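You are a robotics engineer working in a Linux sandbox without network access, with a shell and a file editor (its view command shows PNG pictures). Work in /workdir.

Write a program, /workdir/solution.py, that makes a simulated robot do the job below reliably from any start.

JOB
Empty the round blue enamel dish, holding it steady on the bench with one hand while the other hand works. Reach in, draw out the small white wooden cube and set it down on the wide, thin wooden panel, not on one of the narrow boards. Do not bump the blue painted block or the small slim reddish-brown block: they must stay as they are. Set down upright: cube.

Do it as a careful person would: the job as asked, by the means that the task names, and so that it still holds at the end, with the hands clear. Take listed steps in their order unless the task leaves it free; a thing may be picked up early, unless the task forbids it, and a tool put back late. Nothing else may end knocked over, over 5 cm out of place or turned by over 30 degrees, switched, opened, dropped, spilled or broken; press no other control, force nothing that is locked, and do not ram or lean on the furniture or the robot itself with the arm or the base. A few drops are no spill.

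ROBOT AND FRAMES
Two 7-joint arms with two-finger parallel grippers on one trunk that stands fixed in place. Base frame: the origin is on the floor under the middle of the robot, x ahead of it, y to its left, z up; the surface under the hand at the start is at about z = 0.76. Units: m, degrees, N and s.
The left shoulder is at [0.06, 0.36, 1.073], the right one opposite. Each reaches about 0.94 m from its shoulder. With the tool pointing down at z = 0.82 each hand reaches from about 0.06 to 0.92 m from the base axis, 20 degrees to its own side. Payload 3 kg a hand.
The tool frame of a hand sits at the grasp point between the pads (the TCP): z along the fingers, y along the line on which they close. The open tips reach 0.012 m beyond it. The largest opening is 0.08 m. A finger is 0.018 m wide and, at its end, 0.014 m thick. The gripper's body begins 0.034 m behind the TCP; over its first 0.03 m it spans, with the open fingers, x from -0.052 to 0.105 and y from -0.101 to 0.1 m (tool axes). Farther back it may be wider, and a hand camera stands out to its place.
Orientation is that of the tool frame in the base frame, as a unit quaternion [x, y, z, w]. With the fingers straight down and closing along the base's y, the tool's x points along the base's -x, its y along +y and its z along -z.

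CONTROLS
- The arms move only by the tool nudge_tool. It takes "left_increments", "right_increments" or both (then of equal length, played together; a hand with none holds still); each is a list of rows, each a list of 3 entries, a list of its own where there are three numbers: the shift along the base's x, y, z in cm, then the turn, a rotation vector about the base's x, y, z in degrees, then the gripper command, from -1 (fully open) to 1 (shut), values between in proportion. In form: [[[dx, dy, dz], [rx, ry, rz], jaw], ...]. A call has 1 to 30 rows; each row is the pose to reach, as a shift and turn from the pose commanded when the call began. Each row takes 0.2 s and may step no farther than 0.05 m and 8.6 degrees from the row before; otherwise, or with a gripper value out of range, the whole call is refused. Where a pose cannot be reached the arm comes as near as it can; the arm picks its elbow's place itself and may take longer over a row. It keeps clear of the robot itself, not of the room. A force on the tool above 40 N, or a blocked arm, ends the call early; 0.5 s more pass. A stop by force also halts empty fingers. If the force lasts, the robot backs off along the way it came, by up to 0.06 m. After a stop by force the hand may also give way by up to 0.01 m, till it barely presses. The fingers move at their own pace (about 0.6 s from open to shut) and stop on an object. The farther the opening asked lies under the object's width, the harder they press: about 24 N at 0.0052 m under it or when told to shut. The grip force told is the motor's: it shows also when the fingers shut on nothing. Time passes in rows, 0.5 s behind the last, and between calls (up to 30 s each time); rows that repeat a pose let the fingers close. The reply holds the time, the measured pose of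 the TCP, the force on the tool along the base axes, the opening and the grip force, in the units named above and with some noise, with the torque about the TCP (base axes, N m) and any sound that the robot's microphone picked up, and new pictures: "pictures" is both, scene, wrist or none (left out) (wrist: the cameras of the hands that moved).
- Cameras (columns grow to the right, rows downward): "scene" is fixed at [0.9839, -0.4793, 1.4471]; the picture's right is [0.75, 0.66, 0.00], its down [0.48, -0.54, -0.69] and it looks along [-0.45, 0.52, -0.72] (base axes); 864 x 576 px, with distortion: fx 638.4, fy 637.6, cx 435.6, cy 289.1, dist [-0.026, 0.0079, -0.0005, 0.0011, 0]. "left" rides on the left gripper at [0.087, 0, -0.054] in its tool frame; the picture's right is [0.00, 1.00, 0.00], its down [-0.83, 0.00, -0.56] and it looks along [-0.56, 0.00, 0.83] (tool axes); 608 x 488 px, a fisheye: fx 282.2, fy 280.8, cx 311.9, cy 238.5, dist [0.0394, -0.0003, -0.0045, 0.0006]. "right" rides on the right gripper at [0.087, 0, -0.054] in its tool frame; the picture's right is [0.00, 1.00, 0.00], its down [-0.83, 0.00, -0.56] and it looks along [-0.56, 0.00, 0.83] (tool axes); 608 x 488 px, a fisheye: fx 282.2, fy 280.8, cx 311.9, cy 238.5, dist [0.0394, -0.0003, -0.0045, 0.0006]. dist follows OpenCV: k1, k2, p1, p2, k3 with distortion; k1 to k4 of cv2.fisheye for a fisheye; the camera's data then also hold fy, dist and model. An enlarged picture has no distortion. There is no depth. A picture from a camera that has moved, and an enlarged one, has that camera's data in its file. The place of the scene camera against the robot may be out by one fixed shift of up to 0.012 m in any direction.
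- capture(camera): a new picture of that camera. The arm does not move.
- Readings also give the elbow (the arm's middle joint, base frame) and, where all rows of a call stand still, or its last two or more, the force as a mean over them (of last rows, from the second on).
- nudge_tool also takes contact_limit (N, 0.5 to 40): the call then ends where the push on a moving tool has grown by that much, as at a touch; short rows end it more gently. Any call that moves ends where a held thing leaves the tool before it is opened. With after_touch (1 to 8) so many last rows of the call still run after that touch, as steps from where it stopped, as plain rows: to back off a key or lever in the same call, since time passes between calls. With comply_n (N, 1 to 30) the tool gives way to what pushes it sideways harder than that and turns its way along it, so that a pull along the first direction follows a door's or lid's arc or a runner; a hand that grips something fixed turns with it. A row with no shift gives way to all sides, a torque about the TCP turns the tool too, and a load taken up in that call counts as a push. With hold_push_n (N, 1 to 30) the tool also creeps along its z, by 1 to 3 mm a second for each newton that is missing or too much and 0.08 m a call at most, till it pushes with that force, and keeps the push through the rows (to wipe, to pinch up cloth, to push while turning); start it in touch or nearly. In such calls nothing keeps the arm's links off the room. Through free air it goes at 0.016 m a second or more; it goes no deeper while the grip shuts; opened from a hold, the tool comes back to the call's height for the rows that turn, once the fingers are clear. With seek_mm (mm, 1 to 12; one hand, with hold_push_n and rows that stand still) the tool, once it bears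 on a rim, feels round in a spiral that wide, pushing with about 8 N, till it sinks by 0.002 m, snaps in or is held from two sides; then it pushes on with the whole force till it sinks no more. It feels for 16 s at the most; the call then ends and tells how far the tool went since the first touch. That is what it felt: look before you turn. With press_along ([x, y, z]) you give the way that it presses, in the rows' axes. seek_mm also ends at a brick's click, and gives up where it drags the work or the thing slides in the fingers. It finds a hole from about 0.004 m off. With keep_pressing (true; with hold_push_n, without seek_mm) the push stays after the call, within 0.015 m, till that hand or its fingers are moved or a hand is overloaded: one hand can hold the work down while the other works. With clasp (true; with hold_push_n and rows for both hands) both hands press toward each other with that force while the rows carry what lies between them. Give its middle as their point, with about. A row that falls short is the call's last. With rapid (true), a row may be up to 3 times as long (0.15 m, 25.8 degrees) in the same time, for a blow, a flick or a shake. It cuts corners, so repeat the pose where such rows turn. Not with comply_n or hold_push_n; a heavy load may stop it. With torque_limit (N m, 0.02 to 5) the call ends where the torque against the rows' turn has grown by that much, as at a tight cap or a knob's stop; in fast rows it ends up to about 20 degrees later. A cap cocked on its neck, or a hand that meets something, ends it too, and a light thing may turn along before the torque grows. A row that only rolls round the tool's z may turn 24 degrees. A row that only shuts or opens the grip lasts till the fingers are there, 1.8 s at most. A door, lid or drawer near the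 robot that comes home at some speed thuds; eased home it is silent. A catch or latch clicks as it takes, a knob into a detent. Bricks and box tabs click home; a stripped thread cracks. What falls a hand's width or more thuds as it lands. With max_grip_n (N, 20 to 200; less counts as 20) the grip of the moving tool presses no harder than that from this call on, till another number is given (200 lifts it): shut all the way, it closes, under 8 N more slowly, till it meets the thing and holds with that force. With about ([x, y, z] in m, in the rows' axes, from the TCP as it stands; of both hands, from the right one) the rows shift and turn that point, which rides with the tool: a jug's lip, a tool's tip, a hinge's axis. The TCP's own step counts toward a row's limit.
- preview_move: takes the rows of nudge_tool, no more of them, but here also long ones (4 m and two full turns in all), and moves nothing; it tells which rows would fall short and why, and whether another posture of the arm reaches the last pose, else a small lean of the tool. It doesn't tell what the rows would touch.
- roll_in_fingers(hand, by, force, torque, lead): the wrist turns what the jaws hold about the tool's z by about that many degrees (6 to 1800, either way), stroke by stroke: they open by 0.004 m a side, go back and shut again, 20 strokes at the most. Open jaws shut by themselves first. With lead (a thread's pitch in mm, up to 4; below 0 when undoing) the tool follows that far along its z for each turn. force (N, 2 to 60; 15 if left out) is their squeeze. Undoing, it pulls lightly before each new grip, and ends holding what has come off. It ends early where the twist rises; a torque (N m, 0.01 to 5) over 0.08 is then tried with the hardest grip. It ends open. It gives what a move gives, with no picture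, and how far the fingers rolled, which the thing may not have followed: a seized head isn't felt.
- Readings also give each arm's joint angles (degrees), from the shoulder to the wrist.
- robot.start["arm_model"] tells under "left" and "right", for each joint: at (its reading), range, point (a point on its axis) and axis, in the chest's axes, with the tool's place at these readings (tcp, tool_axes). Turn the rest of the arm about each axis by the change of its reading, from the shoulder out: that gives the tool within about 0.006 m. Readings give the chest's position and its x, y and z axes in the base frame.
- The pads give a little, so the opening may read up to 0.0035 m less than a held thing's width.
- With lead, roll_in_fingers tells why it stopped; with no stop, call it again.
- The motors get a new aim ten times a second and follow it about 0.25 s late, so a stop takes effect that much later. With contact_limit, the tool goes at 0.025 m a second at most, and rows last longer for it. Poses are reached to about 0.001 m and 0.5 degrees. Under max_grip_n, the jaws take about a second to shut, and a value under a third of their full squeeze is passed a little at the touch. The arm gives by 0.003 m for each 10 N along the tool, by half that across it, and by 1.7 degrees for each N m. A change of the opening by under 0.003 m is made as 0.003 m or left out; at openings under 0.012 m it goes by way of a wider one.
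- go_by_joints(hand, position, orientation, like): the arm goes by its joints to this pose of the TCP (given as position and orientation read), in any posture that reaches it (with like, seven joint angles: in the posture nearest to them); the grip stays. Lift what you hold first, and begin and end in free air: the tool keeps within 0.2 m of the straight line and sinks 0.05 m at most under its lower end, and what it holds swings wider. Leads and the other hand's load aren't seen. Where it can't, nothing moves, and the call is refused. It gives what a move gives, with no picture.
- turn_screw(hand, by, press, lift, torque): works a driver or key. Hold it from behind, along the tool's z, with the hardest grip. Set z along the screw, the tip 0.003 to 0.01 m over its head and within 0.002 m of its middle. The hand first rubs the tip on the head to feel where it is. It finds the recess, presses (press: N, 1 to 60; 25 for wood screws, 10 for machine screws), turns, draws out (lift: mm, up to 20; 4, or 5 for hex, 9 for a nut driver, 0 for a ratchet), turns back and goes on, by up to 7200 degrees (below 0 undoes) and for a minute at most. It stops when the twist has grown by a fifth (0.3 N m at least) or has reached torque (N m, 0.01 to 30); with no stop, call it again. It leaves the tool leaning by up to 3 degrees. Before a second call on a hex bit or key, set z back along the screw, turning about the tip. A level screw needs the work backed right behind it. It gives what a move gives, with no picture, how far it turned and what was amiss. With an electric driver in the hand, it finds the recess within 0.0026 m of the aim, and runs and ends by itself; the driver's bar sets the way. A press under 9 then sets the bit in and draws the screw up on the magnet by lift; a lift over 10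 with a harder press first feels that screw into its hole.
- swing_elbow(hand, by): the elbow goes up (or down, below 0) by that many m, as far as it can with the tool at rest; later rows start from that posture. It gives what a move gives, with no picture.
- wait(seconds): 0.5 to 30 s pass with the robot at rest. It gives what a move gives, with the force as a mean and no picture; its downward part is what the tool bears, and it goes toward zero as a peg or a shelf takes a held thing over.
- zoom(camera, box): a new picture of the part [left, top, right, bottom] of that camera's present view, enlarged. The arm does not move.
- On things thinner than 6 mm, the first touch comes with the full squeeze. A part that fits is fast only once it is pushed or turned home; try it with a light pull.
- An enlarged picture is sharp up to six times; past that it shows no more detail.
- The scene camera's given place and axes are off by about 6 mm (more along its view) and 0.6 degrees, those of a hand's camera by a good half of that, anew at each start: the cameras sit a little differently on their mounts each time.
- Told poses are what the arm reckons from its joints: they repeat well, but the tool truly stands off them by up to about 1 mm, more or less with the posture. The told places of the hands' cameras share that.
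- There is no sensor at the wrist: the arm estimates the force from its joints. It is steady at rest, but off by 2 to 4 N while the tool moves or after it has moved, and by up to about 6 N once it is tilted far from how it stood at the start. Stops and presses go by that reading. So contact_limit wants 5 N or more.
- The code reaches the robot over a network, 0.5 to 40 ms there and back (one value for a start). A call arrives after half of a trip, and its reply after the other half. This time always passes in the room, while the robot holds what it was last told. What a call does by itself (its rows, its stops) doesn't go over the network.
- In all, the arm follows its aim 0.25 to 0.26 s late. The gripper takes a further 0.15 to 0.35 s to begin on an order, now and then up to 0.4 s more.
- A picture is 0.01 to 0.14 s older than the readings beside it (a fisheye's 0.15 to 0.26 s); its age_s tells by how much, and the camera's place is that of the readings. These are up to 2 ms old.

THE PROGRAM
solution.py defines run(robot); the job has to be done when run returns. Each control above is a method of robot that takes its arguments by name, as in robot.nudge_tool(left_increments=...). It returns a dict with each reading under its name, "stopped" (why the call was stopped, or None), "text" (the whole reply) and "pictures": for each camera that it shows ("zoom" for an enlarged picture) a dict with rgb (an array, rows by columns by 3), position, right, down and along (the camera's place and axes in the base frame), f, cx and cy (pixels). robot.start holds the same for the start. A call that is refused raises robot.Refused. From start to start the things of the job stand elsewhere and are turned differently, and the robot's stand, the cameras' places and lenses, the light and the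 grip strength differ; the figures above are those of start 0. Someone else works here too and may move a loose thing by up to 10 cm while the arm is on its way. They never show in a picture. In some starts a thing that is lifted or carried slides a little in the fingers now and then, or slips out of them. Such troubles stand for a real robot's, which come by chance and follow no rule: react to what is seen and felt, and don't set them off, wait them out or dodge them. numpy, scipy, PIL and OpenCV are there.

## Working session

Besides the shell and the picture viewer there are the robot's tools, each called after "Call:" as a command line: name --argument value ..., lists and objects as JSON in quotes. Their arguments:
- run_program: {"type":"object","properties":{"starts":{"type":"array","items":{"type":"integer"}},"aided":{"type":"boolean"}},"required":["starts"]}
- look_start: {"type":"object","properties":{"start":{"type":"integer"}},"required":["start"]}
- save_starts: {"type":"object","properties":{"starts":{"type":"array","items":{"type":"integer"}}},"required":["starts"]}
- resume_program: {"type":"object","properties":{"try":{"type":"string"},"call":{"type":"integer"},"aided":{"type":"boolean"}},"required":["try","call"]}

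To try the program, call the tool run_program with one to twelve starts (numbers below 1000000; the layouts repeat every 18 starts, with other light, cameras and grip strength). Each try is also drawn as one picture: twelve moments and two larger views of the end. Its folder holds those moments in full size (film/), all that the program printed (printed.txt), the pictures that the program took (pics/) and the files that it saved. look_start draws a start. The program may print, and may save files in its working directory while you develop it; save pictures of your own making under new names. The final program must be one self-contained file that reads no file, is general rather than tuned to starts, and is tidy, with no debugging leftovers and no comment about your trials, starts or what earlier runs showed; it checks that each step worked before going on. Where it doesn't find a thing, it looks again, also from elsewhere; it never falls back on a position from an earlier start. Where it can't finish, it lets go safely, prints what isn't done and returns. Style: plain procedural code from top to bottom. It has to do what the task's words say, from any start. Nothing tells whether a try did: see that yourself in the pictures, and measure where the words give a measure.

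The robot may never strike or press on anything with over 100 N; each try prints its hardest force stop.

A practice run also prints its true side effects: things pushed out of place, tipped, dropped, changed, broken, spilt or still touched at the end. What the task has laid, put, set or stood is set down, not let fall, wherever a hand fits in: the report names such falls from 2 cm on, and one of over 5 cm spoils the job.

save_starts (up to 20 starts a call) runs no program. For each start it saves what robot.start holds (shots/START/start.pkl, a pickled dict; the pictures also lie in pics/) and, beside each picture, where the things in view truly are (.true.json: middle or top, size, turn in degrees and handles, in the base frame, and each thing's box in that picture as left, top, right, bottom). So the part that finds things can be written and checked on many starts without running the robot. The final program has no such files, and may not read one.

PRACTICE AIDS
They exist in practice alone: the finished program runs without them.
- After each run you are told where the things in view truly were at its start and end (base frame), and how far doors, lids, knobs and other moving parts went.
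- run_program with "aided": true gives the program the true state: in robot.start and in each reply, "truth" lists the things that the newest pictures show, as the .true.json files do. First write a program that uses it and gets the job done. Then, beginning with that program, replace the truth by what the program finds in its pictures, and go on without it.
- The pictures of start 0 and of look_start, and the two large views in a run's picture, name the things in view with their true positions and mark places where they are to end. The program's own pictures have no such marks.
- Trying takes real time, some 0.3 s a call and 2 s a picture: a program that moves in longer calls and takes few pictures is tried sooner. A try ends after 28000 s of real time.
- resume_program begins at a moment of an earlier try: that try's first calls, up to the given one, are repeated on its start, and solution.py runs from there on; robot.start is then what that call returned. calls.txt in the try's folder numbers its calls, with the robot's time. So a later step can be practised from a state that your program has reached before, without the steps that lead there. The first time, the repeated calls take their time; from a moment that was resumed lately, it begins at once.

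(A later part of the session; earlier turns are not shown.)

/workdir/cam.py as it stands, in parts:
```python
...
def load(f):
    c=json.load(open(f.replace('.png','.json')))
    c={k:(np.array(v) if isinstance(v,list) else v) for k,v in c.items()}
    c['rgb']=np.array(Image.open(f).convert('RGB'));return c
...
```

```bash
cd /workdir && cat runs/009_start0/log.txt | cut -c1-260; cat runs/009_start0/printed.txt; tail -n +24 runs/009_start8/log.txt | cut -c1-260; cat runs/009_start8/printed.txt
```

```text
    find_camera_shift [0.0008, -0.0066, 0.0042] 0.1s
    find_camera_shift [-0.0011, 0.0019, 0.0026] 0.0s
1 0.0 cap locate_dish/look right [0.5794, -0.2518, 1.0088] F [0.0, 0.0, 0.0] gap 0.0799 0.0  ('enam', [0.5, 0.007, 0.778], -90.0, 0) ('cube', [0.501, 0.006, 0.784], -90.0, 0)
    find_dish [-1.0, 0.0] 0.1s
2 3.0 nud park_left/move left [0.5189, 0.2476, 1.0007] F [1.2, -1.8, -2.1] gap 0.0175 0.0  ('enam', [0.5, 0.007, 0.778], -90.0, 0) ('cube', [0.501, 0.006, 0.784], -90.0, 0)
3 6.6 nud survey/move right [0.5592, -0.1034, 0.9701] F [2.0, -1.6, -0.1] gap 0.012 0.1  ('enam', [0.5, 0.007, 0.778], -90.0, 0) ('cube', [0.501, 0.006, 0.784], -90.0, 0)
4 6.6 cap survey/look right [0.5592, -0.1034, 0.9701] F [2.0, -1.6, -0.1] gap 0.012 0.1  ('enam', [0.5, 0.007, 0.778], -90.0, 0) ('cube', [0.501, 0.006, 0.784], -90.0, 0)
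    find_dish [0.0, -2.0] 0.1s
    find_panel None 0.3s
5 8.1 nud survey/move right [0.6095, -0.1332, 0.9997] F [1.3, -0.4, -1.9] gap 0.012 0.0  ('enam', [0.5, 0.007, 0.778], -90.0, 0) ('cube', [0.501, 0.006, 0.784], -90.0, 0)
6 8.1 cap survey/look right [0.6095, -0.1332, 0.9997] F [1.3, -0.4, -1.9] gap 0.012 0.0  ('enam', [0.5, 0.007, 0.778], -90.0, 0) ('cube', [0.501, 0.006, 0.784], -90.0, 0)
    find_panel ([0.0, 3.1], 0.11, 545) 0.3s
    find_cube ([-2.3, -0.5], 0.808, [7.0, 100.0, 172.0, 280.0]) 0.2s
    find_cube None 0.0s
7 10.3 nud survey/move right [0.4983, -0.0825, 0.9503] F [3.3, -1.3, -0.6] gap 0.012 0.1  ('enam', [0.5, 0.007, 0.778], -90.0, 0) ('cube', [0.501, 0.006, 0.784], -90.0, 0)
8 10.3 cap survey/look right [0.4983, -0.0825, 0.9503] F [3.3, -1.3, -0.6] gap 0.012 0.1  ('enam', [0.5, 0.007, 0.778], -90.0, 0) ('cube', [0.501, 0.006, 0.784], -90.0, 0)
    find_cube ([-1.7, -1.0], 0.808, [6.0, 95.5, 180.5, 279.0]) 0.2s
    find_cube ([-1.7, -0.0], 0.804, [6.0, 95.5, 180.5, 279.5]) 0.0s
9 11.5 nud park_left/move left [0.5194, 0.2448, 0.9995] F [1.0, -1.7, -1.9] gap 0.0175 0.0  ('enam', [0.5, 0.007, 0.778], -90.0, 0) ('cube', [0.501, 0.006, 0.784], -90.0, 0)
    plan_pinch 53 0.1s
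10 13.4 nud park_right/move right [0.5198, -0.2351, 0.9994] F [1.3, -0.7, -1.1] gap 0.012 0.0  ('enam', [0.5, 0.007, 0.778], -90.0, 0) ('cube', [0.501, 0.006, 0.784], -90.0, 0)
11 15.5 nud hold_dish/move left [0.4542, 0.0414, 0.9102] F [-0.4, -0.7, -0.7] gap 0.0175 0.1  ('enam', [0.5, 0.007, 0.778], -90.0, 0) ('cube', [0.501, 0.006, 0.784], -90.0, 0)
12 15.5 cap hold_dish/look left [0.5197, -0.2353, 0.9994] F [2.0, 0.1, -0.8] gap 0.012 0.0  ('enam', [0.5, 0.007, 0.778], -90.0, 0) ('cube', [0.501, 0.006, 0.784], -90.0, 0)
    find_dish [-1.5, -1.0] 0.1s
13 16.9 nud hold_dish/move left [0.453, 0.0416, 0.8348] F [-0.1, 0.0, -0.5] gap 0.0175 0.1  ('enam', [0.5, 0.007, 0.778], -90.0, 0) ('cube', [0.501, 0.006, 0.784], -90.0, 0)
14 16.9 cap hold_dish/look left [0.5197, -0.2352, 0.9995] F [1.9, 0.2, -1.1] gap 0.012 0.1  ('enam', [0.5, 0.007, 0.778], -90.0, 0) ('cube', [0.501, 0.006, 0.784], -90.0, 0)
    find_dish [-1.5, -1.0] 0.0s
15 18.1 nud hold_dish/move left [0.4524, 0.0424, 0.8157] F [0.3, -0.5, -0.9] gap 0.0175 0.0  ('enam', [0.5, 0.007, 0.778], -90.0, 0) ('cube', [0.501, 0.006, 0.784], -90.0, 0)
16 19.5 nud hold_dish/reach_in left [0.4523, 0.0422, 0.8005] F [-0.1, -0.8, -0.6] gap 0.0175 0.0  ('enam', [0.5, 0.007, 0.778], -90.0, 0) ('cube', [0.501, 0.006, 0.784], -90.0, 0)
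17 21.2 nud hold_dish/set_gap left [0.4523, 0.0422, 0.8006] F [0.3, -0.4, -0.7] gap 0.0038 24.1  ('enam', [0.498, 0.004, 0.778], -93.0, 0) ('cube', [0.499, 0.004, 0.784], -93.0, 0)
18 22.9 nud survey/move right [0.5589, -0.1033, 0.97] F [0.6, -1.2, -0.9] gap 0.012 0.1  ('enam', [0.498, 0.004, 0.778], -94.0, 0) ('cube', [0.499, 0.004, 0.784], -93.0, 0)
19 22.9 cap survey/look right [0.5589, -0.1033, 0.97] F [0.6, -1.2, -0.9] gap 0.012 0.1  ('enam', [0.498, 0.004, 0.778], -94.0, 0) ('cube', [0.499, 0.004, 0.784], -93.0, 0)
    find_panel None 0.3s
20 24.4 nud survey/move right [0.6083, -0.1344, 0.9998] F [1.2, -0.9, -1.3] gap 0.012 0.0  ('enam', [0.497, 0.004, 0.778], -94.0, 0) ('cube', [0.499, 0.003, 0.784], -93.0, 0)
21 24.4 cap survey/look right [0.6083, -0.1344, 0.9998] F [1.2, -0.9, -1.3] gap 0.012 0.0  ('enam', [0.497, 0.004, 0.778], -94.0, 0) ('cube', [0.499, 0.003, 0.784], -93.0, 0)
    find_panel None 0.3s
22 26.3 nud survey/move right [0.4984, -0.0847, 0.9504] F [1.3, -0.8, -0.9] gap 0.012 0.1  ('enam', [0.497, 0.004, 0.778], -94.0, 0) ('cube', [0.499, 0.003, 0.784], -94.0, 0)
23 26.3 cap survey/look right [0.4984, -0.0847, 0.9504] F [1.3, -0.8, -0.9] gap 0.012 0.1  ('enam', [0.497, 0.004, 0.778], -94.0, 0) ('cube', [0.499, 0.003, 0.784], -94.0, 0)
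    find_panel ([-136.5, -27.0], 0.08, 803) 0.3s
    find_cube ([-2.5, -0.1], 0.808, [2.0, 93.0, 177.0, 275.0]) 0.2s
    find_cube ([-2.6, 0.9], 0.804, [2.5, 93.5, 177.0, 275.0]) 0.0s
24 28.3 nud take_cube/move right [0.496, -0.086, 0.9469] F [2.4, -0.5, -0.2] gap 0.0492 0.0  ('enam', [0.497, 0.004, 0.778], -94.0, 0) ('cube', [0.499, 0.003, 0.784], -94.0, 0)
25 29.8 nud take_cube/move right [0.4964, -0.0375, 0.8629] F [2.0, -0.5, -0.1] gap 0.0492 0.1  ('enam', [0.497, 0.004, 0.778], -94.0, 0) ('cube', [0.499, 0.003, 0.784], -94.0, 0)
26 29.8 cap take_cube/look right [0.4964, -0.0375, 0.8629] F [2.0, -0.5, -0.1] gap 0.0492 0.1  ('enam', [0.497, 0.004, 0.778], -94.0, 0) ('cube', [0.499, 0.003, 0.784], -94.0, 0)
    find_cube ([-2.0, 0.5], 0.804, [2.0, 92.5, 176.5, 276.0]) 0.0s
27 30.8 nud take_cube/move right [0.4968, -0.0215, 0.8384] F [1.2, 0.3, -0.4] gap 0.0492 0.0  ('enam', [0.497, 0.003, 0.778], -94.0, 0) ('cube', [0.499, 0.003, 0.784], -94.0, 0)
28 33.1 nud take_cube/reach_in right [0.4966, 0.0035, 0.8073] F [1.2, -1.0, 0.0] gap 0.0492 0.1  ('enam', [0.497, 0.004, 0.778], -94.0, 0) ('cube', [0.499, 0.003, 0.784], -94.0, 0)
29 35.2 nud take_cube/set_gap right [0.4963, 0.0038, 0.8074] F [0.8, -1.5, -1.1] gap 0.0377 23.7  ('enam', [0.497, 0.004, 0.778], -94.0, 0) ('cube', [0.498, 0.003, 0.784], -95.0, 0)
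    take_cube {'pose': ([0.497, 0.0035, 0.807], 37), 'gap': 0.0484, 'lean': -90.75, 'depth': -0.003, 'room': 0.0026, 'merit': 0.2932} 12.2s
    plan_landing ([0.7485, 0.025, 0.821], -90.0) 0.1s
    plan_route [[0.4967, -0.0185, 0.865], [0.5586, -0.0876, 0.865], [0.7485, 0.025, 0.865]] 0.2s
30 36.8 nud carry_cube/move right [0.497, -0.0187, 0.8651] F [1.8, -0.8, -2.1] gap 0.0377 23.5  ('enam', [0.497, 0.003, 0.778], -94.0, 0) ('cube', [0.498, -0.019, 0.842], -95.0, 0)
31 38.3 nud carry_cube/move right [0.5588, -0.0875, 0.8653] F [0.8, 0.1, -0.8] gap 0.0377 23.6  ('enam', [0.497, 0.003, 0.778], -94.0, 0) ('cube', [0.56, -0.089, 0.842], -95.0, 1)
32 40.9 nud carry_cube/move right [0.7482, 0.0252, 0.8645] F [0.7, -0.8, -1.6] gap 0.0377 24.2  ('enam', [0.497, 0.004, 0.778], -94.0, 0) ('cube', [0.75, 0.024, 0.841], -94.0, 0)
33 43.6 nud do_job/carry_cube right [0.7488, 0.0249, 0.8212] F [1.6, -0.8, 0.9] gap 0.0377 24.0 stopped in row 2 (right hand): the force on the tool changed by as muc ('enam', [0.497, 0.003, 0.778], -94.0, 0) ('cube', [0.75, 0.024, 0.798], -94.0, 0)
34 45.1 nud carry_cube/set_gap right [0.7488, 0.025, 0.8212] F [1.5, -0.4, 0.6] gap 0.0566 0.1  ('enam', [0.497, 0.003, 0.778], -94.0, 0) ('cube', [0.75, 0.024, 0.798], -94.0, 0)
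35 46.7 nud park_right/move right [0.7488, -0.0479, 0.9367] F [1.1, 0.1, -1.2] gap 0.0566 0.0  ('enam', [0.497, 0.003, 0.778], -94.0, 0) ('cube', [0.75, 0.024, 0.798], -94.0, 0)
36 48.6 nud survey/move right [0.5584, -0.1041, 0.9702] F [1.8, -0.1, -0.8] gap 0.0122 0.0  ('enam', [0.497, 0.003, 0.778], -94.0, 0) ('cube', [0.75, 0.024, 0.798], -94.0, 0)
37 48.6 cap survey/look right [0.5584, -0.1041, 0.9702] F [1.8, -0.1, -0.8] gap 0.0122 0.0  ('enam', [0.497, 0.003, 0.778], -94.0, 0) ('cube', [0.75, 0.024, 0.798], -94.0, 0)
    find_panel None 0.3s
38 50.1 nud survey/move right [0.6084, -0.1341, 0.9995] F [1.7, 0.0, -1.3] gap 0.0122 0.2  ('enam', [0.497, 0.003, 0.778], -95.0, 0) ('cube', [0.75, 0.024, 0.798], -94.0, 0)
39 50.1 cap survey/look right [0.6084, -0.1341, 0.9995] F [1.7, 0.0, -1.3] gap 0.0122 0.2  ('enam', [0.497, 0.003, 0.778], -95.0, 0) ('cube', [0.75, 0.024, 0.798], -94.0, 0)
    find_panel None 0.3s
40 52.0 nud survey/move right [0.4985, -0.0831, 0.9505] F [1.9, -0.2, -1.3] gap 0.0122 0.1  ('enam', [0.497, 0.003, 0.778], -95.0, 0) ('cube', [0.75, 0.024, 0.798], -94.0, 0)
41 52.0 cap survey/look right [0.4985, -0.0831, 0.9505] F [1.9, -0.2, -1.3] gap 0.0122 0.1  ('enam', [0.497, 0.003, 0.778], -95.0, 0) ('cube', [0.75, 0.024, 0.798], -94.0, 0)
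    find_panel ([-134.5, -23.0], 0.08, 954) 0.3s
    find_cube None 0.2s
42 54.1 nud survey/move right [0.5486, -0.1744, 1.0203] F [1.3, 0.0, -0.9] gap 0.0122 0.1  ('enam', [0.497, 0.003, 0.778], -95.0, 0) ('cube', [0.75, 0.024, 0.798], -94.0, 0)
43 54.1 cap survey/look right [0.5486, -0.1744, 1.0203] F [1.3, 0.0, -0.9] gap 0.0122 0.1  ('enam', [0.497, 0.003, 0.778], -95.0, 0) ('cube', [0.75, 0.024, 0.798], -94.0, 0)
    find_cube ([4.7, 7.2], 0.808, [2.0, 94.5, 176.0, 276.0]) 0.2s
    find_cube ([-1.8, 1.5], 0.8180000000000001, [2.0, 93.0, 175.0, 275.5]) 0.0s
44 55.5 nud park_right/move right [0.5185, -0.2336, 0.9996] F [2.5, 0.0, -0.6] gap 0.0122 0.1  ('enam', [0.497, 0.003, 0.778], -95.0, 0) ('cube', [0.75, 0.024, 0.798], -94.0, 0)
45 56.9 nud park_left/set_gap left [0.4522, 0.0424, 0.8008] F [0.8, -0.5, -1.3] gap 0.0175 0.2  ('enam', [0.497, 0.003, 0.778], -95.0, 0) ('cube', [0.75, 0.024, 0.798], -94.0, 0)
46 57.8 nud park_left/move left [0.4521, 0.0421, 0.8304] F [-0.3, -1.1, -1.0] gap 0.0175 0.1  ('enam', [0.497, 0.003, 0.778], -95.0, 0) ('cube', [0.75, 0.024, 0.798], -94.0, 0)
47 59.1 nud park_left/move left [0.4625, 0.0658, 0.916] F [-0.2, -0.8, -0.5] gap 0.0175 0.0  ('enam', [0.497, 0.003, 0.778], -95.0, 0) ('cube', [0.75, 0.024, 0.798], -94.0, 0)
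48 61.1 nud park_left/move left [0.519, 0.2462, 1.0002] F [1.2, -0.9, 0.3] gap 0.0175 0.1  ('enam', [0.497, 0.003, 0.778], -95.0, 0) ('cube', [0.75, 0.024, 0.798], -94.0, 0)
The dish is empty and the cube stands on the panel.
13 16.9 nud hold_dish/move left [0.5533, 0.0961, 0.8348] F [-0.8, -0.2, 3.1] gap 0.0181 0.0  ('enam', [0.6, 0.06, 0.778], -90.0, 0) ('cube', [0.601, 0.059, 0.784], -90.0, 0)
14 16.9 cap hold_dish/look left [0.6204, -0.1806, 1.0001] F [-1.8, 1.1, 1.6] gap 0.012 0.0  ('enam', [0.6, 0.06, 0.778], -90.0, 0) ('cube', [0.601, 0.059, 0.784], -90.0, 0)
    find_dish [-2.0, 0.0] 0.0s
15 17.9 nud hold_dish/move left [0.5525, 0.0965, 0.8159] F [-1.8, 0.5, 1.6] gap 0.0181 0.0  ('enam', [0.6, 0.06, 0.778], -90.0, 0) ('cube', [0.601, 0.059, 0.784], -90.0, 0)
16 19.3 nud hold_dish/reach_in left [0.5521, 0.0955, 0.8005] F [-2.0, 0.7, 2.0] gap 0.0181 0.0  ('enam', [0.6, 0.06, 0.778], -90.0, 0) ('cube', [0.601, 0.059, 0.784], -90.0, 0)
17 21.5 nud hold_dish/set_gap left [0.5522, 0.0955, 0.8006] F [-2.1, 0.3, 1.9] gap 0.0039 16.2  ('enam', [0.597, 0.057, 0.778], -94.0, 0) ('cube', [0.599, 0.056, 0.784], -95.0, 0)
18 23.2 nud survey/move right [0.6581, -0.0495, 0.9699] F [-1.6, 1.1, 0.3] gap 0.012 0.0  ('enam', [0.597, 0.057, 0.778], -94.0, 0) ('cube', [0.598, 0.056, 0.784], -95.0, 0)
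19 23.2 cap survey/look right [0.6581, -0.0495, 0.9699] F [-1.6, 1.1, 0.3] gap 0.012 0.0  ('enam', [0.597, 0.057, 0.778], -94.0, 0) ('cube', [0.598, 0.056, 0.784], -95.0, 0)
    find_panel None 0.3s
20 24.7 nud survey/move right [0.7072, -0.0805, 1.0] F [-1.6, 0.3, 0.4] gap 0.012 0.0  ('enam', [0.597, 0.057, 0.778], -94.0, 0) ('cube', [0.599, 0.056, 0.784], -95.0, 0)
21 24.7 cap survey/look right [0.7072, -0.0805, 1.0] F [-1.6, 0.3, 0.4] gap 0.012 0.0  ('enam', [0.597, 0.057, 0.778], -94.0, 0) ('cube', [0.599, 0.056, 0.784], -95.0, 0)
    find_panel None 0.3s
22 26.6 nud survey/move right [0.5985, -0.0297, 0.9497] F [-1.0, 1.9, 0.4] gap 0.012 0.0  ('enam', [0.597, 0.057, 0.778], -94.0, 0) ('cube', [0.599, 0.056, 0.784], -95.0, 0)
23 26.6 cap survey/look right [0.5985, -0.0297, 0.9497] F [-1.0, 1.9, 0.4] gap 0.012 0.0  ('enam', [0.597, 0.057, 0.778], -94.0, 0) ('cube', [0.599, 0.056, 0.784], -95.0, 0)
    find_panel ([-1.0, -2.0], 0.09, 859) 0.3s
    find_cube ([-1.5, 0.6], 0.808, [2.0, 91.5, 176.0, 274.0]) 0.2s
    find_cube ([-1.6, 1.7], 0.804, [1.0, 93.0, 176.0, 274.0]) 0.0s
24 28.4 nud take_cube/move right [0.5941, -0.0618, 0.9129] F [-1.7, 0.9, 0.1] gap 0.052 0.1  ('enam', [0.597, 0.057, 0.778], -94.0, 0) ('cube', [0.599, 0.056, 0.784], -95.0, 0)
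25 29.7 nud take_cube/move right [0.596, -0.0009, 0.8396] F [-2.3, 1.9, 2.0] gap 0.052 0.0  ('enam', [0.597, 0.057, 0.778], -94.0, 0) ('cube', [0.598, 0.056, 0.784], -95.0, 0)
26 29.7 cap take_cube/look right [0.596, -0.0009, 0.8396] F [-2.3, 1.9, 2.0] gap 0.052 0.0  ('enam', [0.597, 0.057, 0.778], -94.0, 0) ('cube', [0.598, 0.056, 0.784], -95.0, 0)
    find_cube ([-0.4, 0.1], 0.804, [1.0, 91.0, 175.5, 274.0]) 0.0s
27 30.7 nud take_cube/move right [0.5966, 0.0205, 0.8206] F [-2.4, 1.6, 1.4] gap 0.052 0.2  ('enam', [0.597, 0.057, 0.778], -94.0, 0) ('cube', [0.598, 0.056, 0.784], -95.0, 0)
28 33.1 nud take_cube/reach_in right [0.5973, 0.0496, 0.7939] F [-1.5, 0.0, 0.8] gap 0.052 0.2  ('enam', [0.597, 0.057, 0.778], -94.0, 0) ('cube', [0.599, 0.056, 0.784], -95.0, 0)
29 34.6 nud take_cube/set_gap right [0.5973, 0.0496, 0.7938] F [-1.4, 0.0, 0.9] gap 0.0393 26.8  ('enam', [0.597, 0.057, 0.778], -94.0, 0) ('cube', [0.598, 0.056, 0.784], -95.0, 0)
    take_cube {'pose': ([0.5974, 0.0501, 0.794], 49), 'gap': 0.0513, 'lean': -91.75, 'depth': 0.01, 'room': 0.003, 'merit': 0.9388} 11.1s
    plan_landing ([0.8027, 0.0367, 0.808], -105.0) 0.1s
    plan_route [[0.5967, 0.0281, 0.838], [0.647, -0.0098, 0.838], [0.8027, 0.0367, 0.838]] 0.2s
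30 36.0 nud carry_cube/move right [0.5969, 0.0285, 0.8382] F [-1.9, 1.3, 1.1] gap 0.0393 26.7  ('enam', [0.597, 0.057, 0.778], -94.0, 0) ('cube', [0.598, 0.035, 0.828], -95.0, 0)
31 37.3 nud carry_cube/move right [0.6471, -0.0105, 0.837] F [-1.9, 1.9, 1.9] gap 0.0393 27.0  ('enam', [0.597, 0.057, 0.778], -94.0, 0) ('cube', [0.648, -0.004, 0.827], -95.0, 0)
32 39.5 nud carry_cube/move right [0.8023, 0.0374, 0.8386] F [-1.4, 1.3, 1.5] gap 0.0393 27.1  ('enam', [0.597, 0.057, 0.778], -94.0, 0) ('cube', [0.805, 0.043, 0.829], -108.0, 0)
33 41.7 nud do_job/carry_cube right [0.8037, 0.0367, 0.8076] F [-1.0, 1.6, 0.5] gap 0.0393 26.9 stopped in row 2 (right hand): the force on the tool changed by as muc ('enam', [0.597, 0.057, 0.778], -94.0, 0) ('cube', [0.807, 0.042, 0.798], -109.0, 0)
34 43.3 nud carry_cube/set_gap right [0.8028, 0.0369, 0.8076] F [-1.4, 1.1, 0.2] gap 0.0592 0.2  ('enam', [0.597, 0.057, 0.778], -94.0, 0) ('cube', [0.806, 0.042, 0.798], -109.0, 0)
35 44.8 nud park_right/move right [0.7787, -0.0514, 0.9058] F [-2.9, 1.3, 1.1] gap 0.0592 0.1  ('enam', [0.597, 0.057, 0.778], -94.0, 0) ('cube', [0.806, 0.042, 0.798], -109.0, 0)
36 46.4 nud survey/move right [0.6582, -0.0496, 0.9704] F [-1.4, -0.5, 1.2] gap 0.012 0.1  ('enam', [0.597, 0.057, 0.778], -94.0, 0) ('cube', [0.806, 0.042, 0.798], -109.0, 0)
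37 46.4 cap survey/look right [0.6582, -0.0496, 0.9704] F [-1.4, -0.5, 1.2] gap 0.012 0.1  ('enam', [0.597, 0.057, 0.778], -94.0, 0) ('cube', [0.806, 0.042, 0.798], -109.0, 0)
< truncated lines 113-140 >
..., -109.0, 0)
    find_cube ([-0.9, 1.4], 0.8180000000000001, [78.0, 161.0, 260.5, 347.5]) 0.0s
55 64.7 nud take_cube/move right [0.7976, 0.0177, 0.8419] F [-0.8, -0.7, 1.5] gap 0.0519 0.1  ('enam', [0.597, 0.057, 0.778], -94.0, 0) ('cube', [0.806, 0.042, 0.798], -109.0, 0)
56 67.0 nud take_cube/reach_in right [0.8032, 0.037, 0.8087] F [-1.0, 1.8, 0.3] gap 0.0519 0.0  ('enam', [0.597, 0.057, 0.778], -94.0, 0) ('cube', [0.806, 0.042, 0.798], -109.0, 0)
57 69.1 nud take_cube/set_gap right [0.8037, 0.0374, 0.8083] F [-1.6, 1.3, 1.5] gap 0.0393 26.5  ('enam', [0.597, 0.057, 0.778], -94.0, 0) ('cube', [0.807, 0.043, 0.798], -108.0, 0)
    take_cube {'pose': ([0.8035, 0.0376, 0.808], 31), 'gap': 0.0514, 'lean': -105.75, 'depth': 0.01, 'room': 0.0081, 'merit': 1.266} 12.4s
58 70.1 nud do_job/park_right right [0.804, 0.0374, 0.8082] F [-1.4, 1.3, -0.2] gap 0.0393 26.2 stopped in row 1 (right hand): the force on the tool changed by as muc ('enam', [0.597, 0.057, 0.778], -94.0, 0) ('cube', [0.807, 0.043, 0.798], -108.0, 0)
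59 71.5 nud park_right/set_gap right [0.8039, 0.0375, 0.8083] F [-1.4, 1.5, -0.2] gap 0.0532 0.1  ('enam', [0.597, 0.057, 0.778], -94.0, 0) ('cube', [0.807, 0.043, 0.798], -108.0, 0)
60 73.1 nud park_right/move right [0.7867, -0.0222, 0.9308] F [-1.6, 1.6, -0.4] gap 0.0532 0.0  ('enam', [0.597, 0.057, 0.778], -94.0, 0) ('cube', [0.807, 0.043, 0.798], -108.0, 0)
61 74.7 nud survey/move right [0.6582, -0.0495, 0.9702] F [-0.9, 0.9, 1.5] gap 0.0114 0.0  ('enam', [0.597, 0.057, 0.778], -94.0, 0) ('cube', [0.807, 0.043, 0.798], -108.0, 0)
62 74.7 cap survey/look right [0.6582, -0.0495, 0.9702] F [-0.9, 0.9, 1.5] gap 0.0114 0.0  ('enam', [0.597, 0.057, 0.778], -94.0, 0) ('cube', [0.807, 0.043, 0.798], -108.0, 0)
    find_panel None 0.3s
63 76.1 nud survey/move right [0.7075, -0.0806, 0.9997] F [-1.4, 1.3, 0.3] gap 0.0114 0.1  ('enam', [0.597, 0.057, 0.778], -94.0, 0) ('cube', [0.807, 0.043, 0.798], -108.0, 0)
64 76.1 cap survey/look right [0.7075, -0.0806, 0.9997] F [-1.4, 1.3, 0.3] gap 0.0114 0.1  ('enam', [0.597, 0.057, 0.778], -94.0, 0) ('cube', [0.807, 0.043, 0.798], -108.0, 0)
    find_panel None 0.3s
65 78.0 nud survey/move right [0.5984, -0.0301, 0.9502] F [-1.9, 0.9, 0.9] gap 0.0114 0.0  ('enam', [0.597, 0.057, 0.778], -94.0, 0) ('cube', [0.807, 0.043, 0.798], -108.0, 0)
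66 78.0 cap survey/look right [0.5984, -0.0301, 0.9502] F [-1.9, 0.9, 0.9] gap 0.0114 0.0  ('enam', [0.597, 0.057, 0.778], -94.0, 0) ('cube', [0.807, 0.043, 0.798], -108.0, 0)
    find_panel ([-3.0, -2.0], 0.08, 995) 0.3s
    find_cube None 0.2s
67 80.1 nud survey/move right [0.6477, -0.1193, 1.0197] F [-1.7, 1.8, 1.7] gap 0.0114 0.1  ('enam', [0.597, 0.057, 0.778], -94.0, 0) ('cube', [0.807, 0.043, 0.798], -108.0, 0)
68 80.1 cap survey/look right [0.6477, -0.1193, 1.0197] F [-1.7, 1.8, 1.7] gap 0.0114 0.1  ('enam', [0.597, 0.057, 0.778], -94.0, 0) ('cube', [0.807, 0.043, 0.798], -108.0, 0)
    find_cube ([4.4, 3.6], 0.808, [79.0, 162.0, 261.5, 346.5]) 0.2s
    find_cube None 0.0s
69 81.7 nud survey/move right [0.6582, -0.0497, 0.9699] F [-1.5, 1.4, 3.0] gap 0.0114 0.1  ('enam', [0.597, 0.057, 0.778], -94.0, 0) ('cube', [0.807, 0.043, 0.798], -108.0, 0)
70 81.7 cap survey/look right [0.6582, -0.0497, 0.9699] F [-1.5, 1.4, 3.0] gap 0.0114 0.1  ('enam', [0.597, 0.057, 0.778], -94.0, 0) ('cube', [0.807, 0.043, 0.798], -108.0, 0)
    find_panel None 0.3s
71 83.2 nud survey/move right [0.7078, -0.081, 1.0006] F [-1.7, 1.7, 1.3] gap 0.0114 0.0  ('enam', [0.597, 0.057, 0.778], -94.0, 0) ('cube', [0.807, 0.043, 0.798], -108.0, 0)
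72 83.2 cap survey/look right [0.7078, -0.081, 1.0006] F [-1.7, 1.7, 1.3] gap 0.0114 0.0  ('enam', [0.597, 0.057, 0.778], -94.0, 0) ('cube', [0.807, 0.043, 0.798], -108.0, 0)
    find_panel None 0.3s
73 85.1 nud survey/move right [0.598, -0.0297, 0.9493] F [-0.8, 0.2, 0.3] gap 0.0114 0.0  ('enam', [0.597, 0.057, 0.778], -94.0, 0) ('cube', [0.807, 0.043, 0.798], -108.0, 0)
74 85.1 cap survey/look right [0.598, -0.0297, 0.9493] F [-0.8, 0.2, 0.3] gap 0.0114 0.0  ('enam', [0.597, 0.057, 0.778], -94.0, 0) ('cube', [0.807, 0.043, 0.798], -108.0, 0)
    find_panel None 0.3s
75 87.0 nud survey/move right [0.6487, -0.1196, 1.0203] F [-1.5, 0.3, 2.2] gap 0.0114 0.1  ('enam', [0.597, 0.057, 0.778], -94.0, 0) ('cube', [0.807, 0.043, 0.798], -108.0, 0)
76 87.0 cap survey/look right [0.6487, -0.1196, 1.0203] F [-1.5, 0.3, 2.2] gap 0.0114 0.1  ('enam', [0.597, 0.057, 0.778], -94.0, 0) ('cube', [0.807, 0.043, 0.798], -108.0, 0)
    find_panel ([1.0, 0.0], 0.19, 566) 0.3s
    find_cube None 0.2s
77 88.9 nud survey/move right [0.6576, -0.0506, 0.9698] F [-1.9, 0.9, 1.4] gap 0.0114 0.0  ('enam', [0.597, 0.057, 0.778], -94.0, 0) ('cube', [0.807, 0.043, 0.798], -108.0, 0)
78 88.9 cap survey/look right [0.6576, -0.0506, 0.9698] F [-1.9, 0.9, 1.4] gap 0.0114 0.0  ('enam', [0.597, 0.057, 0.778], -94.0, 0) ('cube', [0.807, 0.043, 0.798], -108.0, 0)
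    find_panel None 0.3s
79 90.3 nud survey/move right [0.7079, -0.0798, 1.0005] F [-1.8, 1.4, 1.2] gap 0.0114 0.1  ('enam', [0.597, 0.057, 0.778], -94.0, 0) ('cube', [0.807, 0.043, 0.798], -108.0, 0)
80 90.3 cap survey/look right [0.7079, -0.0798, 1.0005] F [-1.8, 1.4, 1.2] gap 0.0114 0.1  ('enam', [0.597, 0.057, 0.778], -94.0, 0) ('cube', [0.807, 0.043, 0.798], -108.0, 0)
    find_panel None 0.3s
81 92.2 nud survey/move right [0.5983, -0.0302, 0.95] F [-2.1, 0.9, 2.3] gap 0.0114 0.0  ('enam', [0.597, 0.057, 0.778], -94.0, 0) ('cube', [0.807, 0.043, 0.798], -108.0, 0)
82 92.2 cap survey/look right [0.5983, -0.0302, 0.95] F [-2.1, 0.9, 2.3] gap 0.0114 0.0  ('enam', [0.597, 0.057, 0.778], -94.0, 0) ('cube', [0.807, 0.043, 0.798], -108.0, 0)
    find_panel ([13.0, 201.3], 0.08, 923) 0.3s
    find_cube None 0.2s
83 94.3 nud survey/move right [0.6475, -0.1198, 1.0197] F [-1.5, 2.3, 1.5] gap 0.0114 0.0  ('enam', [0.597, 0.057, 0.778], -94.0, 0) ('cube', [0.807, 0.043, 0.798], -108.0, 0)
84 94.3 cap survey/look right [0.6475, -0.1198, 1.0197] F [-1.5, 2.3, 1.5] gap 0.0114 0.0  ('enam', [0.597, 0.057, 0.778], -94.0, 0) ('cube', [0.807, 0.043, 0.798], -108.0, 0)
    find_cube ([3.7, 3.6], 0.808, [79.0, 162.0, 259.5, 347.0]) 0.2s
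    find_cube ([-1.3, -1.0], 0.8180000000000001, [79.0, 162.5, 261.0, 347.0]) 0.0s
85 97.1 nud take_cube/move right [0.7845, -0.0394, 0.9565] F [-0.8, 1.2, 1.9] gap 0.0515 0.2  ('enam', [0.597, 0.057, 0.778], -94.0, 0) ('cube', [0.807, 0.043, 0.798], -108.0, 0)
86 98.6 nud take_cube/move right [0.7948, 0.0022, 0.8682] F [-0.9, 1.6, 1.8] gap 0.0515 0.1  ('enam', [0.597, 0.057, 0.778], -94.0, 0) ('cube', [0.807, 0.043, 0.798], -108.0, 0)
87 98.6 cap take_cube/look right [0.7948, 0.0022, 0.8682] F [-0.9, 1.6, 1.8] gap 0.0515 0.1  ('enam', [0.597, 0.057, 0.778], -94.0, 0) ('cube', [0.807, 0.043, 0.798], -108.0, 0)
    find_cube ([-1.4, 0.7], 0.8180000000000001, [78.5, 162.0, 261.5, 348.0]) 0.0s
88 100.4 nud take_cube/move right [0.7985, 0.0188, 0.8425] F [-2.1, 1.6, 0.8] gap 0.0515 0.1  ('enam', [0.597, 0.057, 0.778], -94.0, 0) ('cube', [0.807, 0.043, 0.798], -108.0, 0)
89 102.7 nud take_cube/reach_in right [0.8036, 0.038, 0.8082] F [-3.0, -0.4, 0.5] gap 0.0515 0.1  ('enam', [0.597, 0.057, 0.778], -94.0, 0) ('cube', [0.807, 0.043, 0.798], -108.0, 0)
90 104.7 nud take_cube/set_gap right [0.8036, 0.0379, 0.8079] F [-1.5, 0.6, 1.6] gap 0.0391 26.7  ('enam', [0.597, 0.057, 0.778], -94.0, 0) ('cube', [0.807, 0.043, 0.798], -108.0, 0)
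    take_cube {'pose': ([0.804, 0.0379, 0.808], 31), 'gap': 0.0512, 'lean': -105.0, 'depth': 0.01, 'room': 0.0094, 'merit': 1.2817} 13.6s
91 105.7 nud do_job/park_right right [0.8039, 0.0379, 0.8079] F [-1.1, 0.3, 0.9] gap 0.0391 27.0 stopped in row 1 (right hand): the force on the tool changed by as muc ('enam', [0.597, 0.057, 0.778], -94.0, 0) ('cube', [0.807, 0.043, 0.798], -108.0, 0)
92 107.3 nud park_right/set_gap right [0.8039, 0.0379, 0.808] F [-1.2, 0.6, 0.6] gap 0.053 0.0  ('enam', [0.597, 0.057, 0.778], -94.0, 0) ('cube', [0.807, 0.043, 0.798], -108.0, 0)
93 108.8 nud park_right/move right [0.7871, -0.0221, 0.9304] F [-1.4, 0.8, 1.1] gap 0.053 0.1  ('enam', [0.597, 0.057, 0.778], -94.0, 0) ('cube', [0.807, 0.043, 0.798], -108.0, 0)
94 110.8 nud survey/move right [0.6582, -0.0497, 0.9702] F [-2.8, 2.4, 1.0] gap 0.0125 0.0  ('enam', [0.597, 0.057, 0.778], -94.0, 0) ('cube', [0.807, 0.043, 0.798], -108.0, 0)
95 110.8 cap survey/look right [0.6582, -0.0497, 0.9702] F [-2.8, 2.4, 1.0] gap 0.0125 0.0  ('enam', [0.597, 0.057, 0.778], -94.0, 0) ('cube', [0.807, 0.043, 0.798], -108.0, 0)
    find_panel None 0.3s
96 112.3 nud survey/move right [0.708, -0.0806, 0.9999] F [-1.3, 2.3, 1.4] gap 0.0125 0.0  ('enam', [0.597, 0.057, 0.778], -94.0, 0) ('cube', [0.807, 0.043, 0.798], -108.0, 0)
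97 112.3 cap survey/look right [0.708, -0.0806, 0.9999] F [-1.3, 2.3, 1.4] gap 0.0125 0.0  ('enam', [0.597, 0.057, 0.778], -94.0, 0) ('cube', [0.807, 0.043, 0.798], -108.0, 0)
    find_panel None 0.3s
98 114.2 nud survey/move right [0.5975, -0.0291, 0.9499] F [-1.4, 1.1, 2.3] gap 0.0125 0.1  ('enam', [0.597, 0.057, 0.778], -94.0, 0) ('cube', [0.807, 0.043, 0.798], -108.0, 0)
99 114.2 cap survey/look right [0.5975, -0.0291, 0.9499] F [-1.4, 1.1, 2.3] gap 0.0125 0.1  ('enam', [0.597, 0.057, 0.778], -94.0, 0) ('cube', [0.807, 0.043, 0.798], -108.0, 0)
    find_panel None 0.3s
100 116.1 nud survey/move right [0.6483, -0.1211, 1.0204] F [-3.0, 0.6, 1.3] gap 0.0125 0.1  ('enam', [0.597, 0.057, 0.778], -95.0, 0) ('cube', [0.807, 0.043, 0.798], -108.0, 0)
101 116.1 cap survey/look right [0.6483, -0.1211, 1.0204] F [-3.0, 0.6, 1.3] gap 0.0125 0.1  ('enam', [0.597, 0.057, 0.778], -95.0, 0) ('cube', [0.807, 0.043, 0.798], -108.0, 0)
    find_panel ([-1.0, -0.1], 0.19, 563) 0.3s
    find_cube ([4.3, 4.3], 0.808, [78.0, 162.0, 260.5, 347.0]) 0.2s
    find_cube ([-1.0, -0.3], 0.8180000000000001, [78.0, 162.0, 260.0, 347.5]) 0.0s
102 118.4 nud take_cube/move right [0.7852, -0.0312, 0.9608] F [-1.0, 1.6, 1.2] gap 0.0504 0.0  ('enam', [0.597, 0.057, 0.778], -95.0, 0) ('cube', [0.807, 0.043, 0.798], -108.0, 0)
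103 119.8 nud take_cube/move right [0.7969, 0.0075, 0.8742] F [-1.9, 0.5, 0.4] gap 0.0504 0.0  ('enam', [0.597, 0.057, 0.778], -95.0, 0) ('cube', [0.807, 0.043, 0.798], -108.0, 0)
104 119.8 cap take_cube/look right [0.7969, 0.0075, 0.8742] F [-1.9, 0.5, 0.4] gap 0.0504 0.0  ('enam', [0.597, 0.057, 0.778], -95.0, 0) ('cube', [0.807, 0.043, 0.798], -108.0, 0)
    find_cube ([-1.8, 1.0], 0.8180000000000001, [78.5, 161.5, 260.5, 348.0]) 0.0s
105 120.9 nud take_cube/move right [0.7995, 0.0246, 0.8465] F [-0.7, 0.0, 0.7] gap 0.0504 0.0  ('enam', [0.597, 0.057, 0.778], -95.0, 0) ('cube', [0.807, 0.043, 0.798], -108.0, 0)
106 123.2 nud take_cube/reach_in right [0.8053, 0.0437, 0.8131] F [-1.5, 1.0, 0.7] gap 0.0504 0.0  ('enam', [0.597, 0.057, 0.778], -95.0, 0) ('cube', [0.807, 0.043, 0.798], -108.0, 0)
107 124.7 nud take_cube/set_gap right [0.8053, 0.0437, 0.8131] F [-1.6, 1.0, 0.7] gap 0.0385 27.1  ('enam', [0.597, 0.057, 0.778], -95.0, 0) ('cube', [0.807, 0.043, 0.798], -108.0, 0)
    take_cube {'pose': ([0.8052, 0.044, 0.813], 31), 'gap': 0.05, 'lean': -105.25, 'depth': 0.005, 'room': 0.0062, 'merit': 1.0636} 11.0s
    plan_landing ([0.7892, 0.0442, 0.813], -120.0) 0.0s
    plan_route [[0.8052, 0.044, 0.843], [0.8012, 0.044, 0.843], [0.7892, 0.0442, 0.843]] 0.2s
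108 126.0 nud carry_cube/move right [0.8055, 0.0441, 0.8431] F [-2.6, 0.7, 0.3] gap 0.0385 26.9  ('enam', [0.597, 0.057, 0.778], -95.0, 0) ('cube', [0.807, 0.043, 0.828], -108.0, 1)
109 127.0 nud carry_cube/move right [0.8014, 0.0442, 0.8429] F [-1.7, 0.6, 1.1] gap 0.0385 26.7  ('enam', [0.597, 0.057, 0.778], -95.0, 0) ('cube', [0.803, 0.043, 0.828], -108.0, 0)
110 128.3 nud carry_cube/move right [0.7893, 0.0441, 0.8431] F [-2.1, 2.1, 0.6] gap 0.0385 26.7  ('enam', [0.597, 0.057, 0.778], -95.0, 0) ('cube', [0.79, 0.043, 0.828], -123.0, 0)
111 130.5 nud do_job/carry_cube right [0.7893, 0.0445, 0.8138] F [-1.7, 1.8, 1.4] gap 0.0385 26.1 stopped in row 2 (right hand): the force on the tool changed by as muc ('enam', [0.597, 0.056, 0.778], -95.0, 0) ('cube', [0.79, 0.044, 0.798], -123.0, 0)
112 132.1 nud carry_cube/set_gap right [0.7893, 0.0442, 0.8139] F [-1.6, 0.2, 0.7] gap 0.0585 0.1  ('enam', [0.597, 0.056, 0.778], -95.0, 0) ('cube', [0.791, 0.043, 0.798], -123.0, 0)
113 133.6 nud park_right/move right [0.7583, -0.0093, 0.9363] F [-2.6, 0.4, 0.8] gap 0.0585 0.0  ('enam', [0.597, 0.056, 0.778], -95.0, 0) ('cube', [0.791, 0.043, 0.798], -123.0, 0)
114 135.3 nud survey/move right [0.6572, -0.0495, 0.9706] F [-1.7, 1.5, 1.0] gap 0.0116 0.1  ('enam', [0.597, 0.056, 0.778], -95.0, 0) ('cube', [0.791, 0.043, 0.798], -123.0, 0)
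115 135.3 cap survey/look right [0.6572, -0.0495, 0.9706] F [-1.7, 1.5, 1.0] gap 0.0116 0.1  ('enam', [0.597, 0.056, 0.778], -95.0, 0) ('cube', [0.791, 0.043, 0.798], -123.0, 0)
    find_panel None 0.3s
116 136.8 nud survey/move right [0.7086, -0.0803, 0.9994] F [-1.8, 2.1, 0.3] gap 0.0116 0.0  ('enam', [0.597, 0.056, 0.778], -95.0, 0) ('cube', [0.791, 0.043, 0.798], -123.0, 0)
117 136.8 cap survey/look right [0.7086, -0.0803, 0.9994] F [-1.8, 2.1, 0.3] gap 0.0116 0.0  ('enam', [0.597, 0.056, 0.778], -95.0, 0) ('cube', [0.791, 0.043, 0.798], -123.0, 0)
    find_panel None 0.3s
118 138.7 nud survey/move right [0.5974, -0.0298, 0.9506] F [-1.9, 2.2, 0.6] gap 0.0116 0.1  ('enam', [0.597, 0.056, 0.778], -95.0, 0) ('cube', [0.791, 0.043, 0.798], -123.0, 0)
119 138.7 cap survey/look right [0.5974, -0.0298, 0.9506] F [-1.9, 2.2, 0.6] gap 0.0116 0.1  ('enam', [0.597, 0.056, 0.778], -95.0, 0) ('cube', [0.791, 0.043, 0.798], -123.0, 0)
    find_panel ([-3.0, -2.0], 0.09, 990) 0.3s
    find_cube ([6.5, 1.9], 0.808, [63.5, 146.5, 246.5, 332.0]) 0.2s
    find_cube ([-1.8, -0.1], 0.8180000000000001, [63.5, 146.5, 246.5, 332.5]) 0.0s
120 141.1 nud park_right/move right [0.6187, -0.1806, 0.9993] F [-2.7, 0.9, 1.1] gap 0.0116 0.1  ('enam', [0.597, 0.056, 0.778], -95.0, 0) ('cube', [0.791, 0.043, 0.798], -123.0, 0)
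121 142.6 nud park_left/set_gap left [0.5522, 0.0959, 0.8013] F [-2.4, 1.7, 2.7] gap 0.0175 0.1  ('enam', [0.597, 0.056, 0.778], -95.0, 0) ('cube', [0.791, 0.043, 0.798], -123.0, 0)
122 143.5 nud park_left/move left [0.5525, 0.096, 0.831] F [-2.2, -1.9, 1.1] gap 0.0175 0.1  ('enam', [0.597, 0.056, 0.778], -95.0, 0) ('cube', [0.791, 0.043, 0.798], -123.0, 0)
123 144.8 nud park_left/move left [0.5626, 0.1193, 0.9166] F [-1.5, 0.3, 1.9] gap 0.0175 0.1  ('enam', [0.597, 0.056, 0.778], -95.0, 0) ('cube', [0.791, 0.043, 0.798], -123.0, 0)
124 146.8 nud park_left/move left [0.6178, 0.301, 0.9997] F [-2.8, 0.4, 1.4] gap 0.0175 0.1  ('enam', [0.597, 0.056, 0.778], -95.0, 0) ('cube', [0.791, 0.043, 0.798], -123.0, 0)
Trying again: not found: cube
Trying again: no free spot of the panel is in reach
Trying again: not found: cube
Trying again: not found: cube
Trying again: no free spot of the panel is in reach
The dish is empty and the cube stands on the panel.
```

```bash
cd /workdir && ls runs/009_start0 | head -50 | tr '\n' ' ' && cat > pk.py <<'E'
import sys,pickle,numpy as np
from PIL import Image
# python3 pk.py out cols scale run:n[:cam] ...
out,cols,sc=sys.argv[1],int(sys.argv[2]),float(sys.argv[3]);ims=[]
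for a in sys.argv[4:]:
    a=a.split(':');st=pickle.load(open(f'runs/{a[0]}/st{int(a[1]):03d}.pkl','rb'));p=st['pictures'];p=p[a[2]] if len(a)>2 else list(p.values())[0]
    i=Image.fromarray(p['rgb']);ims.append(i.resize((int(i.width*sc),int(i.height*sc)),Image.LANCZOS))
w,h=ims[0].size;M=Image.new('RGB',(w*cols,h*((len(ims)+cols-1)//cols)))
for k,i in enumerate(ims):M.paste(i,(w*(k%cols),h*(k//cols)))
M.save(out)
E
python3 pk.py pics/a.png 3 0.9 009_start0:4 009_start0:6 009_start0:8 009_start0:37 009_start0:39 009_start0:43 009_start8:66 009_start8:68 009_start8:76
```

```text
calls.txt film film.png log.txt pics printed.txt solution.py st001.pkl st004.pkl st006.pkl st008.pkl st012.pkl st014.pkl st019.pkl st021.pkl st023.pkl st026.pkl st030.pkl st031.pkl st032.pkl st033.pkl st034.pkl st037.pkl st039.pkl st041.pkl st043.pkl 
```

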